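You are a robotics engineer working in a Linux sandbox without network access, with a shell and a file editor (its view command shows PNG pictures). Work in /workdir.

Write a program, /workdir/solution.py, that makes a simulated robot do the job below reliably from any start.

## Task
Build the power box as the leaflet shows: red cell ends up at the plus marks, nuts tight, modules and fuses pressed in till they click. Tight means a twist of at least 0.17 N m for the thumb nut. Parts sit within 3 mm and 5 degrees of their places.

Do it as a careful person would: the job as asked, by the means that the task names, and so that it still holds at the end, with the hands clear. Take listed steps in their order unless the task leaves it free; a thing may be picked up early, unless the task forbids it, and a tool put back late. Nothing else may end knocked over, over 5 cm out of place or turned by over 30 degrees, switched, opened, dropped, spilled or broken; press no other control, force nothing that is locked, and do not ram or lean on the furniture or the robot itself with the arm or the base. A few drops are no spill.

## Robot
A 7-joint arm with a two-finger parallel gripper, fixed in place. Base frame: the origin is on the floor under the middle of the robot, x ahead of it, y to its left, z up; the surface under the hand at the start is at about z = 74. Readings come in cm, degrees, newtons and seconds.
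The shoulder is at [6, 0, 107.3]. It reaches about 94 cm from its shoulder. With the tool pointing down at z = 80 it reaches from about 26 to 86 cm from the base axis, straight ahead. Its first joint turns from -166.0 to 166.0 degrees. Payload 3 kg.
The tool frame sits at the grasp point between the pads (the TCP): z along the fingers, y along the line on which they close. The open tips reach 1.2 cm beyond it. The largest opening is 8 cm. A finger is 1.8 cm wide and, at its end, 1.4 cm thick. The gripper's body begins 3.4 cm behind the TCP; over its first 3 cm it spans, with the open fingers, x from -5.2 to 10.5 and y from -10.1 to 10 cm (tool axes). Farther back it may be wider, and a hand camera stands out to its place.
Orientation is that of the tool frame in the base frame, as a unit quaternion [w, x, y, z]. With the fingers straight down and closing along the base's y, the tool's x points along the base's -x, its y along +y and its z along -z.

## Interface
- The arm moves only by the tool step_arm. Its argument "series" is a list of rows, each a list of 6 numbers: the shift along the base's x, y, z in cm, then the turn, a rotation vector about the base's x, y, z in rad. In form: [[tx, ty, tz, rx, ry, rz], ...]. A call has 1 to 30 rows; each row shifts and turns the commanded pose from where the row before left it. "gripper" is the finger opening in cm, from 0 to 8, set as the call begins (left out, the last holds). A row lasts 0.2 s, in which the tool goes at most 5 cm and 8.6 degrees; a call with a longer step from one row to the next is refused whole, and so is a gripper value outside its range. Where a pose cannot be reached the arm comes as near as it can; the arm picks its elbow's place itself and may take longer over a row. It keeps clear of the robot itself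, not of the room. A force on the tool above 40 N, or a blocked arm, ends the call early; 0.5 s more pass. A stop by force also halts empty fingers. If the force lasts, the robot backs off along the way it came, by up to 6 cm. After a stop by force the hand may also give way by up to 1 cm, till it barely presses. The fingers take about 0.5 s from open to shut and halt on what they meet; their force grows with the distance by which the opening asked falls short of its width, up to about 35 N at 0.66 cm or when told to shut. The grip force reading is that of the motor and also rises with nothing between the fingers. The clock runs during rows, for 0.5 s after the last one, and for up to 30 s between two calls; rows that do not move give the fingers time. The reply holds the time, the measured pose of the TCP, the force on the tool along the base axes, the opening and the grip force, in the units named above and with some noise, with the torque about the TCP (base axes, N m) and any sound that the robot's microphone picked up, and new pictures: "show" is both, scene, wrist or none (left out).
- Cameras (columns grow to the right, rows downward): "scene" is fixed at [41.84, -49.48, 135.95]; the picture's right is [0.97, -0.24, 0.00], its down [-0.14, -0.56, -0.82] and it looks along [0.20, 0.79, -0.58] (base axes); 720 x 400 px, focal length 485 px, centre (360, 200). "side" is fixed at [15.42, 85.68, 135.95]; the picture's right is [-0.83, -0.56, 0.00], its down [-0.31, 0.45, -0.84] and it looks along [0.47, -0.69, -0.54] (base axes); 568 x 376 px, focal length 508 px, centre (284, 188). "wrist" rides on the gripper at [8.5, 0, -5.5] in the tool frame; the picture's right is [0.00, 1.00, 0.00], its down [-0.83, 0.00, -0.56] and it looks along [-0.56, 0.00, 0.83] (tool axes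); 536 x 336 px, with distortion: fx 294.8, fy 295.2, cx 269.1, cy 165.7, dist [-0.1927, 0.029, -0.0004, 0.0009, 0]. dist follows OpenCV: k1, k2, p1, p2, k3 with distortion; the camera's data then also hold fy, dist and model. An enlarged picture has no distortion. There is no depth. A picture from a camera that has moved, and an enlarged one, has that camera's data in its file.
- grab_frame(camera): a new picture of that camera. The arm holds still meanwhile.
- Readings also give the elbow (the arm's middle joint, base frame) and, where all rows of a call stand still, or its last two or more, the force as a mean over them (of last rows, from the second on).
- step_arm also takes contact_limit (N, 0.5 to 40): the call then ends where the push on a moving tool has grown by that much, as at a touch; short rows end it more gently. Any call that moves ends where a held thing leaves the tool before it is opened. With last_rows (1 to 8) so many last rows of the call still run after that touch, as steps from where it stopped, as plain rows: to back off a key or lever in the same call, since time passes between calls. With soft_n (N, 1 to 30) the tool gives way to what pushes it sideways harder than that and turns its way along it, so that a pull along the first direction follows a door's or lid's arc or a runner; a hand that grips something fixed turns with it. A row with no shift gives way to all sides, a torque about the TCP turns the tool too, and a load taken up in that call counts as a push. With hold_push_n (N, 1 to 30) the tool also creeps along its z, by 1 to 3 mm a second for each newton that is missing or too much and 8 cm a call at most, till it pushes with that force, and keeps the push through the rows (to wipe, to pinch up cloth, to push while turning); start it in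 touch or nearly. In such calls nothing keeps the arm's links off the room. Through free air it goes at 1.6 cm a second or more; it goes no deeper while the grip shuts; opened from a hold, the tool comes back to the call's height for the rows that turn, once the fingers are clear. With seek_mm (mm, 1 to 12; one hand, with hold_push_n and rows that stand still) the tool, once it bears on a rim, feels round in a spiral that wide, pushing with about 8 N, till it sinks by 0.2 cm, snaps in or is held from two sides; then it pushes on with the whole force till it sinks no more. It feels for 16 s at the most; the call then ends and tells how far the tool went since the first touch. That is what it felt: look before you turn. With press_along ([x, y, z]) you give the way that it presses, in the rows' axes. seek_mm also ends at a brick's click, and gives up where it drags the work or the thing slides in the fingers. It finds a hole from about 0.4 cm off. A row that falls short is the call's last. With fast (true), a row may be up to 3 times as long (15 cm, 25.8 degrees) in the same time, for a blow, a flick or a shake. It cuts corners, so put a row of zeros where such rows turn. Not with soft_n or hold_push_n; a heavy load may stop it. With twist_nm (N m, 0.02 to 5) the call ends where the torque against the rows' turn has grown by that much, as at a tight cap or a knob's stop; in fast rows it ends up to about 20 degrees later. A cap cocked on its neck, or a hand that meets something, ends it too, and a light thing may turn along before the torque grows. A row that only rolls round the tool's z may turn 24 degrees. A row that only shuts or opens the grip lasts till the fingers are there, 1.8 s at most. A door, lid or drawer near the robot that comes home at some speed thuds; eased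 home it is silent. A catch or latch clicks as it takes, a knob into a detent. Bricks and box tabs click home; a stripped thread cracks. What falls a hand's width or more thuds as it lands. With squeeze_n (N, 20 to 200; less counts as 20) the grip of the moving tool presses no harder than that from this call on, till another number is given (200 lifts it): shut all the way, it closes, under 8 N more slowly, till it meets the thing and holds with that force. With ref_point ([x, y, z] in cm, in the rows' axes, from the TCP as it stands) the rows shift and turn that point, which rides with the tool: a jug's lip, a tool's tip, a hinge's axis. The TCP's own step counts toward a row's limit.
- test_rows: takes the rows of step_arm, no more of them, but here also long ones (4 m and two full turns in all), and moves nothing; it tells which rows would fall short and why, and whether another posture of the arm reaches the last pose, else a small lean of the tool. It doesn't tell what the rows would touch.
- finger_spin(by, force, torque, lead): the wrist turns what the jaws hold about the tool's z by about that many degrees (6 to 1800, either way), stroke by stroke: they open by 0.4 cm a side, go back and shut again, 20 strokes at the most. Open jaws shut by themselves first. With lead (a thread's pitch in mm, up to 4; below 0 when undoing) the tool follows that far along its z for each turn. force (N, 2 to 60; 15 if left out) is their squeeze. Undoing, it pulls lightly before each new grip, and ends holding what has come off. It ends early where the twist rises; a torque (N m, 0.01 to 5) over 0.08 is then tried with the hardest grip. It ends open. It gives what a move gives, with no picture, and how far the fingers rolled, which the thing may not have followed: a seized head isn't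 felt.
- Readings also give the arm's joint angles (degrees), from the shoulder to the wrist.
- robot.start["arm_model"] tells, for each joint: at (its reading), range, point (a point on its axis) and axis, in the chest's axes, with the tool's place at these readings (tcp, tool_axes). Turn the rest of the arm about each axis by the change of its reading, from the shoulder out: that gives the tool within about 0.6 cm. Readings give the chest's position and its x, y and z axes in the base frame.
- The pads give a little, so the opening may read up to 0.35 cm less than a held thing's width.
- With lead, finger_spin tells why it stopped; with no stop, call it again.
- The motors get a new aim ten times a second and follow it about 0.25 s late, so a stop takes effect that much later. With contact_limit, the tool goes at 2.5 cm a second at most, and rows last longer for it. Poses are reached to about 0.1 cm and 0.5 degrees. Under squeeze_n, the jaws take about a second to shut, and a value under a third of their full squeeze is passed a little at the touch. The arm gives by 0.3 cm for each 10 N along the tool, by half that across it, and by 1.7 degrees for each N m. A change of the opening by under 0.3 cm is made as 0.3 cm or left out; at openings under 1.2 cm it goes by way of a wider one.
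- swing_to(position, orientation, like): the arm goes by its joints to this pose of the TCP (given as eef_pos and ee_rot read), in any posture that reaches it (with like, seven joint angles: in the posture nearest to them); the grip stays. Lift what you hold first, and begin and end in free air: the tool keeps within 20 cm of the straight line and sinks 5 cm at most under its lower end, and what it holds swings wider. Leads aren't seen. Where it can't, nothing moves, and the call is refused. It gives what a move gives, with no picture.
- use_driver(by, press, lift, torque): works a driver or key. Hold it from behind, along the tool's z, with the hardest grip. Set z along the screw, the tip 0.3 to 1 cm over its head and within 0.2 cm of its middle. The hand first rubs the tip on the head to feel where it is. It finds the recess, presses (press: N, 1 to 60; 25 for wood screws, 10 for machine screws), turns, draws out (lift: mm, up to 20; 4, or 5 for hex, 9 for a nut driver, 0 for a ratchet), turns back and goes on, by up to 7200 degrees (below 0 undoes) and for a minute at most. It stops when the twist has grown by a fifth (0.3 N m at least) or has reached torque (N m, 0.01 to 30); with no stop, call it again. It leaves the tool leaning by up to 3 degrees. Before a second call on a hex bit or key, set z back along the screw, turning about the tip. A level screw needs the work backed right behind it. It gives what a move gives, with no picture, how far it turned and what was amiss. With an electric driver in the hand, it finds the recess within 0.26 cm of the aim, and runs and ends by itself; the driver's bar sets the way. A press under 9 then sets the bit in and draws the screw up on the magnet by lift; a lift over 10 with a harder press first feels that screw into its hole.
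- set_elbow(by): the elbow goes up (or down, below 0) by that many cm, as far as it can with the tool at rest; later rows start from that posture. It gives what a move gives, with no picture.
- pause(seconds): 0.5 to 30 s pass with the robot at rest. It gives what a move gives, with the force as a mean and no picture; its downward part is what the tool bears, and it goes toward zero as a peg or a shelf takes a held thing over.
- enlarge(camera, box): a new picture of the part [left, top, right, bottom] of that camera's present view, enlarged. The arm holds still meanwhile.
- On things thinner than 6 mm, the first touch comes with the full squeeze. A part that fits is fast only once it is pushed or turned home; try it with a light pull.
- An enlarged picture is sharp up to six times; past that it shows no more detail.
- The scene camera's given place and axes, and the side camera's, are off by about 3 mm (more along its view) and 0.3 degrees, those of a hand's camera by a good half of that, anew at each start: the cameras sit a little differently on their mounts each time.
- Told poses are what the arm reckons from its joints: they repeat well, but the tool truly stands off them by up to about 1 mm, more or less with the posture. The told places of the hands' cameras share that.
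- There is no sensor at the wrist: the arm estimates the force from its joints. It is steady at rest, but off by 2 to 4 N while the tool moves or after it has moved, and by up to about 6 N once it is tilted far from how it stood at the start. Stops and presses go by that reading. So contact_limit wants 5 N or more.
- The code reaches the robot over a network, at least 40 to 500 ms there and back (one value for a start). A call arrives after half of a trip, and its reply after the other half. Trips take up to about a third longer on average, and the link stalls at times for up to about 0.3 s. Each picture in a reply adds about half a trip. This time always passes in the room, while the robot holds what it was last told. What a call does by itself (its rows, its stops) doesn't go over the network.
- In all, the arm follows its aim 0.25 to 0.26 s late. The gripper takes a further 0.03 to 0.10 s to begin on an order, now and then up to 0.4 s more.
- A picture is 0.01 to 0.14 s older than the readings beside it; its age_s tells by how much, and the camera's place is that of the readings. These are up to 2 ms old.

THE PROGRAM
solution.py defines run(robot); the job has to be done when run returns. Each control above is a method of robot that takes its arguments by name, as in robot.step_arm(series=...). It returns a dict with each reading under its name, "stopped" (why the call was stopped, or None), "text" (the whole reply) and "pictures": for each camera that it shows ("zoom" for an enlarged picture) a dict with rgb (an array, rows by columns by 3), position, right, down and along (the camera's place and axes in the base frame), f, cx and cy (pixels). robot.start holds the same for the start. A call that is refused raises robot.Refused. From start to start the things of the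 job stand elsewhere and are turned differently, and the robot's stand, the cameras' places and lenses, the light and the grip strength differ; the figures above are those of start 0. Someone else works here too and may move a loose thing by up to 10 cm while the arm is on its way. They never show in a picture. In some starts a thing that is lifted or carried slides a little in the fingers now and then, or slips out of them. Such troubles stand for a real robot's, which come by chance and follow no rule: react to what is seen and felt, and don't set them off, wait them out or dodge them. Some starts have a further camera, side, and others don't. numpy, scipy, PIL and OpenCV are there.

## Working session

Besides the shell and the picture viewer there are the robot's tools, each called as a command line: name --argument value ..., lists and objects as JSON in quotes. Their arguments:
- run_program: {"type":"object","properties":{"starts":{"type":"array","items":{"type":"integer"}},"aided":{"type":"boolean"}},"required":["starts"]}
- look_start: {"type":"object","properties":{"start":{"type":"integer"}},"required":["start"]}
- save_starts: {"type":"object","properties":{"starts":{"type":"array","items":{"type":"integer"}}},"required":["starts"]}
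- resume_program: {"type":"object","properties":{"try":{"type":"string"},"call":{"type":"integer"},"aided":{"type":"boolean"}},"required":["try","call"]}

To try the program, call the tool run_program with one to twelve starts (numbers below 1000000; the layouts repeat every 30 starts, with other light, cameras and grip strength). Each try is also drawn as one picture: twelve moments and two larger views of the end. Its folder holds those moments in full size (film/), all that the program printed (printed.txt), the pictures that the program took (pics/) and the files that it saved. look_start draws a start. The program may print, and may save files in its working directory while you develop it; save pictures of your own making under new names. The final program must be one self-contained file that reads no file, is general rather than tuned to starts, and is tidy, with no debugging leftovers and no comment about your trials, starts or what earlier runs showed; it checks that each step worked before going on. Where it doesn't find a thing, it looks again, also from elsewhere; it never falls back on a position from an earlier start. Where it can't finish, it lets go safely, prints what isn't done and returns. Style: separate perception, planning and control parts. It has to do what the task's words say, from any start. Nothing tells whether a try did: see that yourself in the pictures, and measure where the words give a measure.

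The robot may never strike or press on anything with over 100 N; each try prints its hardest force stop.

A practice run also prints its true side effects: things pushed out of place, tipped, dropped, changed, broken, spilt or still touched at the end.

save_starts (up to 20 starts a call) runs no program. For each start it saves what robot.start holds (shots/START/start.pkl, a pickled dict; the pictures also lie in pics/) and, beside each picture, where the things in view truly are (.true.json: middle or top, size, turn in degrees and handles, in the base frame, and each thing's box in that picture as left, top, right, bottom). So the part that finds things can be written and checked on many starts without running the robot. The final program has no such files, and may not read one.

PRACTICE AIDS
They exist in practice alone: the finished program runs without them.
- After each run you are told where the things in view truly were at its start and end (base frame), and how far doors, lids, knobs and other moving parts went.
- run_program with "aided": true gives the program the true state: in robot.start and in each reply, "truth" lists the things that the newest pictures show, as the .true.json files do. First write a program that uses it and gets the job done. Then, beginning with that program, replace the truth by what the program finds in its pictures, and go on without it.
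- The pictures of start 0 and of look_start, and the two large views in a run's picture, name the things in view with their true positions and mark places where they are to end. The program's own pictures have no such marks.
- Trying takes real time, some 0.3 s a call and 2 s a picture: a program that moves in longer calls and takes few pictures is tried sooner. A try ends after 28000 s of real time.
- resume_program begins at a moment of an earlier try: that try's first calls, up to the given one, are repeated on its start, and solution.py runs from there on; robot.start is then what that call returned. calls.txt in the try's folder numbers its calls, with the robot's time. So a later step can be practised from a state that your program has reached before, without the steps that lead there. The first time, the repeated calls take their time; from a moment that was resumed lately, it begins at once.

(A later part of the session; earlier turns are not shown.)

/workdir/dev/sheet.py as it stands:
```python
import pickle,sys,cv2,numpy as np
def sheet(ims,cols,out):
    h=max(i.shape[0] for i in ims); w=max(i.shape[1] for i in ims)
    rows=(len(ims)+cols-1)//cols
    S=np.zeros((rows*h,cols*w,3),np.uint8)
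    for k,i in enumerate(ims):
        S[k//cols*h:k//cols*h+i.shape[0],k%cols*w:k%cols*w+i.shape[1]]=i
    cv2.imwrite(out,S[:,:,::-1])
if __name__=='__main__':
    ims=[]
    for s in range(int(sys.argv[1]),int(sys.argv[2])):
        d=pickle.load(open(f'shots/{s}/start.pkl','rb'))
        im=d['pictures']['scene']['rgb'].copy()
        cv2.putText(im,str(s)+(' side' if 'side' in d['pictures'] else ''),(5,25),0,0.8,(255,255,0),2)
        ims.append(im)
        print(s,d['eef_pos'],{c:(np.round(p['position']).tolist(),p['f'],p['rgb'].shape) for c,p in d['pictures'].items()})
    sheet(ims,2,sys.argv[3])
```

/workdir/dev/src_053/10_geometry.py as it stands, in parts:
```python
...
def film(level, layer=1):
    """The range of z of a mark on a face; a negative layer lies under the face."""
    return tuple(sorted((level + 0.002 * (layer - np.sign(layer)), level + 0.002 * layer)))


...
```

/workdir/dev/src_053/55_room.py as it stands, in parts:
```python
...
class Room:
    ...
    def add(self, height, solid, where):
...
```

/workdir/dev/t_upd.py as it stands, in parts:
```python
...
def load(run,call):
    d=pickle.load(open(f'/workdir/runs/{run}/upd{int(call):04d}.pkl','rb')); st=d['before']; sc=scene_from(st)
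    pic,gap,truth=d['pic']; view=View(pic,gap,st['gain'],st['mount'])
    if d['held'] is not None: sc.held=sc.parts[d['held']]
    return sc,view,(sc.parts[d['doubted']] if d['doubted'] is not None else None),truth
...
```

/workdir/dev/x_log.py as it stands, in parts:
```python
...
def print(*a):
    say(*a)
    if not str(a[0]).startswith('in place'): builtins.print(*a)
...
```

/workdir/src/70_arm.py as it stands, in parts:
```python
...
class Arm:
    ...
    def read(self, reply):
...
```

```bash
cd /workdir && cat > dev/t_end.py <<'EOF'
import re, numpy as np
E={
2010:"case 65.6 19.0 -82|cell 62.1 27.1 79.0|cell 66.7 27.8 79.0|cell 63.0 21.7 79.0|cell 67.5 22.3 79.0|link 65.2 22.0 83.1 99|link 64.4 27.5 83.1 98|plate 64.8 24.7 84.3 99|nut 65.2 22.0 85.6|nut 64.4 27.5 85.6|y 62.6 15.7 78.3 -82|g 63.1 12.2 78.2 -82|o 63.6 8.8 78.2 -82|usb 69.2 15.8 77.5 -81|lamp 70.0 10.4 77.5",
2042:"case 66.1 5.5 -91|cell 63.9 14.1 79.0|cell 63.8 8.6 79.0|cell 68.4 14.1 79.0|cell 68.5 8.6 79.0|link 66.3 14.1 83.1 -91|link 66.1 8.6 83.1 89|plate 66.2 11.3 84.3 -91|nut 66.1 8.5 85.6|nut 66.2 14.1 85.6|y 62.5 2.8 78.2 -91|g 62.5 -0.7 78.2 89|o 62.4 -4.2 78.2 -91|usb 69.0 1.8 77.5 -91|lamp 68.9 -3.6 77.6",
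2074:"case 66.7 14.8 -87|cell 64.1 23.2 79.0|cell 64.4 17.8 79.0|cell 68.6 23.5 79.0|cell 68.9 18.0 79.0|link 66.6 17.8 83.1 93|link 66.3 23.4 83.1 93|plate 66.5 20.7 84.3 94|nut 66.3 23.4 85.6|nut 66.6 17.8 85.6|y 63.4 11.9 78.2 -87|g 63.5 8.4 78.2 -87|o 63.7 4.9 78.2 93|usb 69.9 11.3 77.5 -88|lamp 70.2 5.9 77.5",
2106:"case 76.6 9.3 -96|cell 79.3 12.0 79.0|cell 79.8 17.6 79.0|cell 74.6 12.6 79.0|cell 75.3 18.0 79.0|link 77.6 17.8 83.1 -96|link 77.0 12.3 83.1 -97|plate 77.2 15.0 84.3 84|nut 77.6 17.9 85.6|nut 77.0 12.3 85.6|y 72.8 6.9 78.2 -96|g 72.5 3.4 78.2 84|o 72.1 -0.1 78.2 84|usb 79.2 5.3 77.5 -96|lamp 78.6 -0.1 77.5",
2138:"case 76.3 8.2 -90|cell 73.9 16.8 79.0|cell 78.5 16.9 79.0|cell 74.0 11.2 79.0|cell 78.5 11.3 79.0|link 76.3 16.9 83.1 92|link 76.3 11.3 83.1 91|plate 76.2 14.1 84.3 -90|nut 76.3 11.2 85.6|nut 76.2 16.8 85.6|y 72.8 5.4 78.2 91|g 72.8 1.9 78.2 90|o 72.9 -1.6 78.2 90|usb 79.3 4.6 77.5 -89|lamp 79.4 -0.8 77.5",
2171:"case 67.9 -13.0 -91|cell 65.7 -4.4 79.0|cell 70.4 -4.6 79.0|cell 65.7 -10.0 79.0|cell 70.3 -10.1 79.0|link 68.1 -4.4 83.1 88|link 67.9 -10.0 83.1 -91|plate 68.0 -7.3 84.3 90|nut 68.1 -4.4 85.6|nut 68.0 -10.0 85.6|y 64.3 -15.8 78.2 -92|g 64.3 -19.3 78.2 -91|o 64.2 -22.8 78.2 -91|usb 70.8 -16.8 77.5 -92|lamp 70.7 -22.2 77.5",
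2203:"case 68.8 17.6 0|cell 60.3 15.3 79.0|cell 60.2 19.9 79.0|cell 65.9 15.4 79.0|cell 65.8 19.9 79.0|link 60.3 17.5 83.1 -180|link 65.8 17.7 83.1 -179|plate 63.1 17.5 84.3 -179|nut 60.2 17.6 85.6|nut 65.8 17.6 85.6|y 71.6 14.2 78.2 0|g 75.2 14.2 78.2 1|o 78.7 14.2 78.2 1|usb 72.5 20.7 77.5 0|lamp 77.9 20.7 77.5",
2236:"case 65.7 8.6 -90|cell 63.3 17.1 79.0|cell 63.4 11.5 79.0|cell 67.9 17.2 79.0|cell 68.0 11.6 79.0|link 65.7 11.6 83.1 90|link 65.6 17.2 83.1 90|plate 65.7 14.4 84.3 91|nut 65.7 17.2 85.6|nut 65.7 11.6 85.6|y 62.2 5.7 78.2 90|g 62.3 2.2 78.2 -90|o 62.3 -1.3 78.2 -89|usb 68.8 4.9 77.5 -89|lamp 68.8 -0.5 77.5",
2268:"case 76.8 11.2 88|cell 78.9 2.5 79.0|cell 79.1 8.2 79.0|cell 74.2 2.7 79.0|cell 74.5 8.3 79.0|link 76.7 8.3 83.1 89|link 76.6 2.6 83.1 88|plate 76.6 5.5 84.3 89|nut 76.7 8.2 85.6|nut 76.5 2.6 85.6|y 80.4 13.9 78.2 -92|g 80.5 17.4 78.2 89|o 80.6 20.9 78.2 -91|usb 73.9 15.0 77.5 88|lamp 74.1 20.4 77.5",
2301:"case 70.3 11.7 -98|cell 69.2 20.5 79.0|cell 68.5 15.0 79.0|cell 73.7 20.0 79.0|cell 72.9 14.4 79.0|link 70.7 14.7 83.1 -98|link 71.5 20.2 83.1 -97|plate 71.1 17.4 84.3 -98|nut 71.5 20.2 85.6|nut 70.7 14.7 85.6|y 66.4 9.4 78.2 -98|g 66.0 5.9 78.2 -98|o 65.5 2.5 78.2 83|usb 72.8 7.6 77.5 -98|lamp 72.0 2.3 77.5",
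2336:"case 55.3 47.1 -46|cell 47.6 51.6 79.0|cell 51.6 47.6 79.0|cell 50.9 54.9 79.0|cell 54.8 50.8 79.0|link 53.2 49.3 83.1 135|link 49.2 53.3 83.1 134|plate 51.2 51.2 84.3 -45|nut 49.3 53.2 85.6|nut 53.2 49.2 85.6|y 54.7 42.6 78.3 -46|g 57.2 40.1 78.2 -46|o 59.6 37.6 78.2 -45|usb 60.0 46.5 77.5 -46|lamp 63.8 42.6 77.5",
}
P={'cell':[(x,y,79.0) for x in(-8.6,-3.0) for y in(2.3,-2.3)],'link':[(-8.6,0,83.1),(-3,0,83.1)],'plate':[(-5.8,0,84.3)],'nut':[(-8.6,0,85.6),(-3,0,85.6)],
   'y':[(2.8,-3.5,78.2)],'g':[(6.3,-3.5,78.2)],'o':[(9.8,-3.5,78.2)],'usb':[(3.7,3,77.5)],'lamp':[(9.1,3,77.5)]}
for s,t in E.items():
    rows=[r.split() for r in t.split('|')]; cx,cy,yaw=map(float,rows[0][1:]); a=np.radians(yaw)
    R=np.array([[np.cos(a),np.sin(a)],[-np.sin(a),np.cos(a)]]); d=[];w=[];used=set()
    for r in rows[1:]:
        v=list(map(float,r[1:])); p=np.r_[R@(v[0]-cx,v[1]-cy),v[2]]
        e=[np.linalg.norm(p-q) for q in P[r[0]]]; used.add((r[0],int(np.argmin(e)))); d.append(min(e))
        if len(v)>3: per=360 if r[0]=='usb' else 180; w.append(abs((v[3]-yaw+per/2)%per-per/2))
    print(s,'seats filled',len(used),'worst mm %.1f'%(10*max(d)),'worst deg',max(w))
EOF
python3 dev/t_end.py
python3 - <<'EOF'
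from PIL import Image, ImageDraw
import glob
S=[2010,2042,2074,2106,2138,2171,2203,2236,2268,2301,2336]
print(Image.open('runs/068_start2010/film.png').size, Image.open('runs/068_start2010/film/11_1142s.png').size)
for s in S:
    f=sorted(glob.glob(f'runs/068_start{s}/pics/*_zoom.png')); print(s,len(f),f[-1])
EOF
cat dev/lib.py | head -50
```

```text
2010 seats filled 14 worst mm 1.6 worst deg 1.0
2042 seats filled 14 worst mm 1.6 worst deg 0.0
2074 seats filled 14 worst mm 2.0 worst deg 1.0
2106 seats filled 14 worst mm 1.3 worst deg 1.0
2138 seats filled 14 worst mm 1.4 worst deg 2.0
2171 seats filled 14 worst mm 1.7 worst deg 1.0
2203 seats filled 14 worst mm 1.4 worst deg 1.0
2236 seats filled 14 worst mm 1.4 worst deg 1.0
2268 seats filled 14 worst mm 1.3 worst deg 1.0
2301 seats filled 14 worst mm 1.3 worst deg 1.0
2336 seats filled 14 worst mm 1.3 worst deg 1.0
(1280, 1000) (640, 400)
2010 91 runs/068_start2010/pics/453_zoom.png
2042 97 runs/068_start2042/pics/459_zoom.png
2074 95 runs/068_start2074/pics/465_zoom.png
2106 94 runs/068_start2106/pics/454_zoom.png
2138 106 runs/068_start2138/pics/526_zoom.png
2171 102 runs/068_start2171/pics/491_zoom.png
2203 104 runs/068_start2203/pics/502_zoom.png
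2236 94 runs/068_start2236/pics/453_zoom.png
2268 93 runs/068_start2268/pics/458_zoom.png
2301 100 runs/068_start2301/pics/489_zoom.png
2336 83 runs/068_start2336/pics/413_zoom.png
import glob,sys,pickle,time
sys.path.insert(0,'/workdir/dev')
for f in sorted(glob.glob('/workdir/src/*.py')): exec(compile(open(f).read(),f,'exec'))
from sheet import sheet
PAL=np.array([(128,128,128),(0,0,0),(255,0,0),(255,128,0),(255,255,0),(0,200,0),(0,80,255),(255,255,255)],np.uint8)
def overlay(im,view,solids,where,col=(255,0,255),others=()):
    p,_,_,_=expected_edges(view,solids,where,others,3.0)
    for q in view.project(apply(where,p)): cv2.circle(im,tuple((q*16).round().astype(int)),8,col,-1,cv2.LINE_AA,4)
    return im
def show(view,k=1.3): return np.clip(view.rgb*k,0,255).astype(np.uint8).copy()
import json
from PIL import Image
KBY={k.name:k for k in KINDS}
def zoom_at(run,call):
    """the picture returned by a call of a full (not resumed) run"""
    calls=[l.split() for l in open(f'/workdir/runs/{run}/calls.txt')]
    en=[int(c[0]) for c in calls if 'enlarge' in c]
    f=sorted(glob.glob(f'/workdir/runs/{run}/pics/*_zoom.json'),key=lambda p:int(p.split('/')[-1].split('_')[0]))[en.index(call)]
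    p=json.load(open(f)); p['rgb']=np.array(Image.open(f[:-5]+'.png').convert('RGB')); return p
def scene_from(st):
    sc=Scene(st['table']); sc.footprints=list(st['foot']); sc.log=[]
    for n,w,seat,sh in st['parts']:
        p=sc.case if n=='case' else Part(KBY[n],w); p.pose,p.seat,p.sharpness=w,seat,sh; sc.parts.append(p)
    return sc
```

```bash
cd /workdir && cat > dev/t_pol.py <<'EOF'
import glob,json,sys,io,contextlib
import numpy as np
from PIL import Image, ImageDraw
with contextlib.redirect_stdout(io.StringIO()): exec(open('dev/t_end.py').read())
tiles=[]
for s,t in E.items():
    cx,cy,yaw=map(float,t.split('|')[0].split()[1:]); a=np.radians(yaw)
    R=np.array([[np.cos(a),-np.sin(a)],[np.sin(a),np.cos(a)]])
    W=lambda L:np.array([np.r_[R@p[:2]+(cx,cy),p[2]] for p in np.array(L,float)])
    box=W([(x,y,78.45) for x in(-9.6,-2.0) for y in(-5.8,5.8)]+[(x,y,82.5) for x in(-10,-1.6) for y in(-3.8,3.8)])
    calls=[l.split() for l in open(f'runs/068_start{s}/calls.txt')]
    en=[int(c[0]) for c in calls if 'enlarge' in c]; spin=[int(c[0]) for c in calls if 'finger_spin' in c][0]
    fs=sorted(glob.glob(f'runs/068_start{s}/pics/*_zoom.json'),key=lambda p:int(p.split('/')[-1].split('_')[0]))
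    cand=[]
    for n,f in zip(en,fs):
        p=json.load(open(f)); im=Image.open(f[:-5]+'.png'); d=box-p['position']; z=d@p['along']
        uv=np.c_[d@p['right']/z*p['f']+p['cx'],d@p['down']/z*p['f']+p['cy']]
        inside=((uv>0)&(uv<im.size)).all(1).mean()
        if z.min()>3 and n>spin-75: cand.append((inside>0.99,inside*np.ptp(uv,axis=0).max(),n,f,uv))
    ok=sorted([c for c in cand if c[0]] or cand,key=lambda c:-c[1])
    early=[c for c in ok if c[2]<spin][:1]; late=[c for c in ok if c[2]>spin][:1]
    for c in (early+late+ok)[:2]:
        uv=c[4]; m=(uv.min(0)+uv.max(0))/2; h=np.ptp(uv,axis=0).max()*0.6
        im=Image.open(c[3][:-5]+'.png').convert('RGB').crop((int(m[0]-h),int(m[1]-h),int(m[0]+h),int(m[1]+h))).resize((270,270),Image.LANCZOS)
        im=Image.fromarray(np.clip(np.array(im)*1.35,0,255).astype(np.uint8))
        ImageDraw.Draw(im).text((3,3),f'{s} call {c[2]}',fill='white'); tiles.append(im)
sh=Image.new('RGB',(6*270,4*270))
for i,t in enumerate(tiles): sh.paste(t,(i%6*270,i//6*270))
sh.save('view/polarity.png')
EOF
python3 dev/t_pol.py
```

```text
(no output)
```

View /workdir/view/polarity.png

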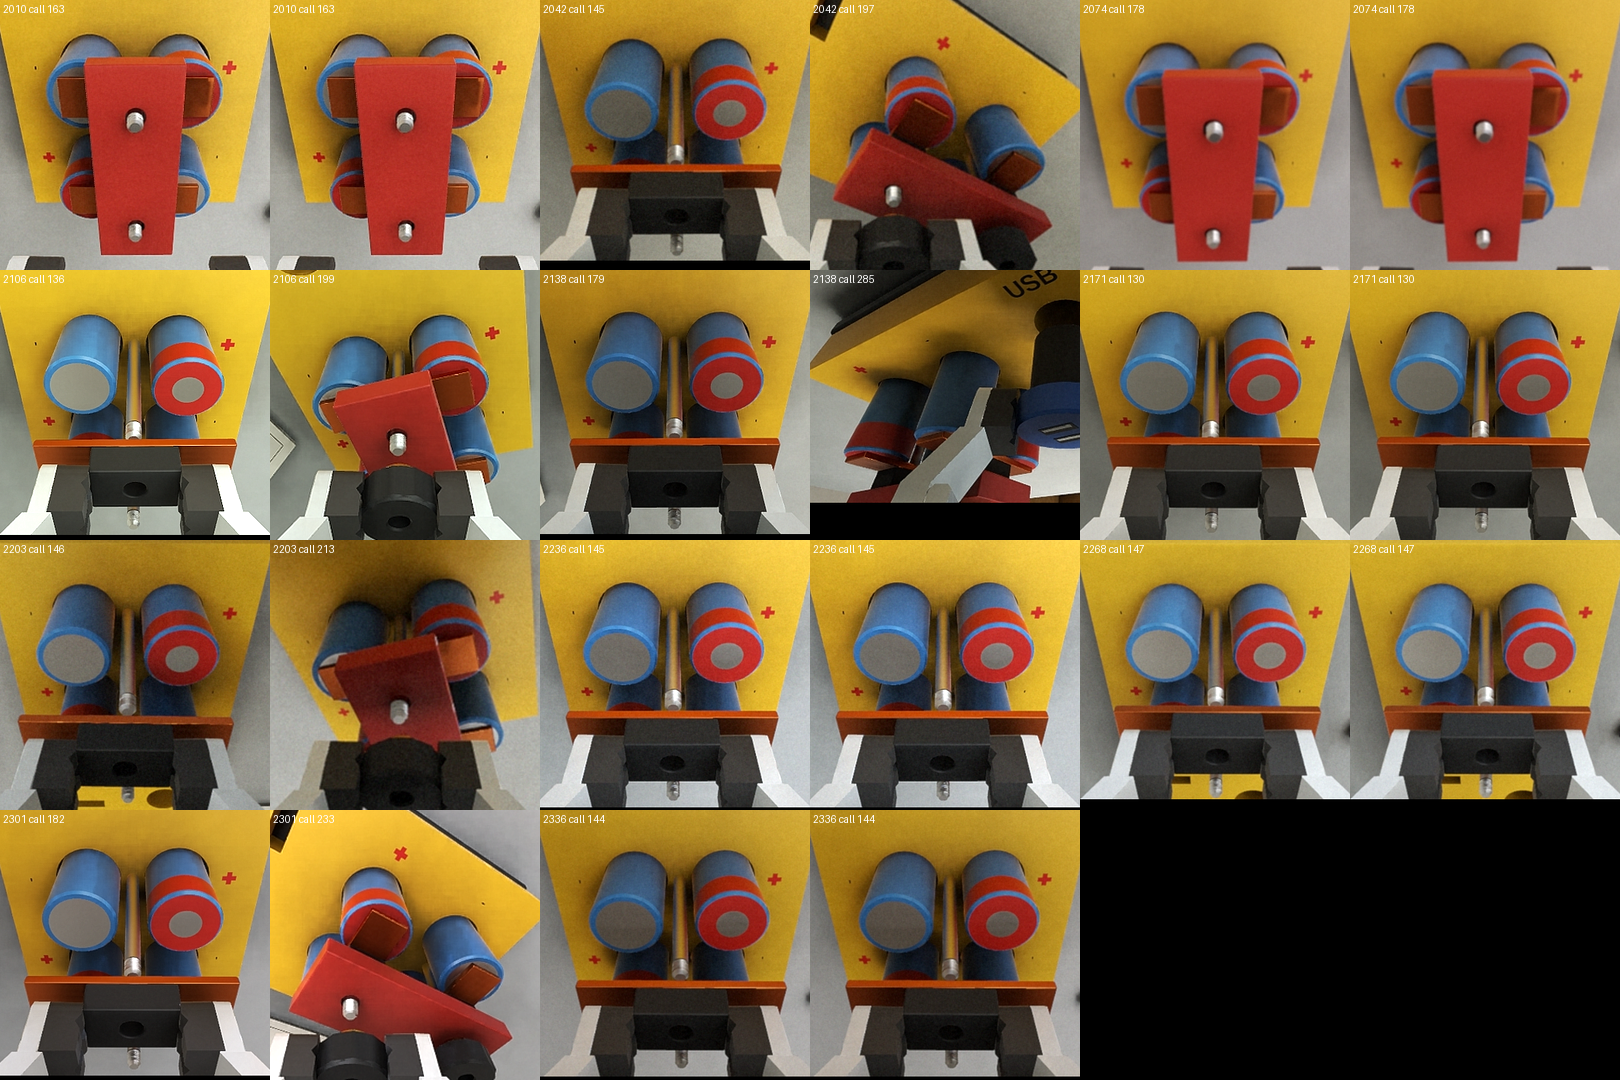

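```bash
cd /workdir && cmp solution.py runs/068_start2336/solution.py && echo same-as-tested; grep -n -i "trial\|earlier run\|start [0-9]\|debug\|todo\|truth\|aided" solution.py; grep -n "print(" solution.py; grep -n "^import\|^from" solution.py; sed -n 1,14p solution.py; grep -v "step_arm$\|enlarge$\|swing_to$\|finger_spin$" runs/068_start2138/calls.txt | head; grep -i -h "force\|stop" runs/068_start2138/printed.txt | head
```

```text
same-as-tested
2257:            print("setback:", trouble)
2327:            print("in place:", seat.name)
2349:                print("setback:", trouble)
2359:                print("setback:", trouble)
2373:                print("setback:", trouble)
2391:        print("stopping:", trouble)
2394:    print("not done: " + ", ".join(left) if left else "the power box is built")
10:import itertools
11:import re
13:import cv2
14:import numpy as np
15:from scipy.spatial import ConvexHull, QhullError
16:from scipy.spatial.transform import Rotation
"""Builds the power box as its leaflet shows: cells, links, clamp plate, thumb nuts, modules, fuses.

The wrist camera finds the things by their colours and locates them by fitting models to their edges.
A part that lies the wrong way up is turned by setting it down and taking it anew. Each part is
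measured in the fingers before it goes in, and checked by sight or by feel once it is there.

Lengths are in cm, angles in degrees, and poses are 4 x 4 matrices in the base frame.
The parts of the file are: geometry, models, perception, planning, control, and the job.
"""
import itertools
import re

import cv2
import numpy as np
```

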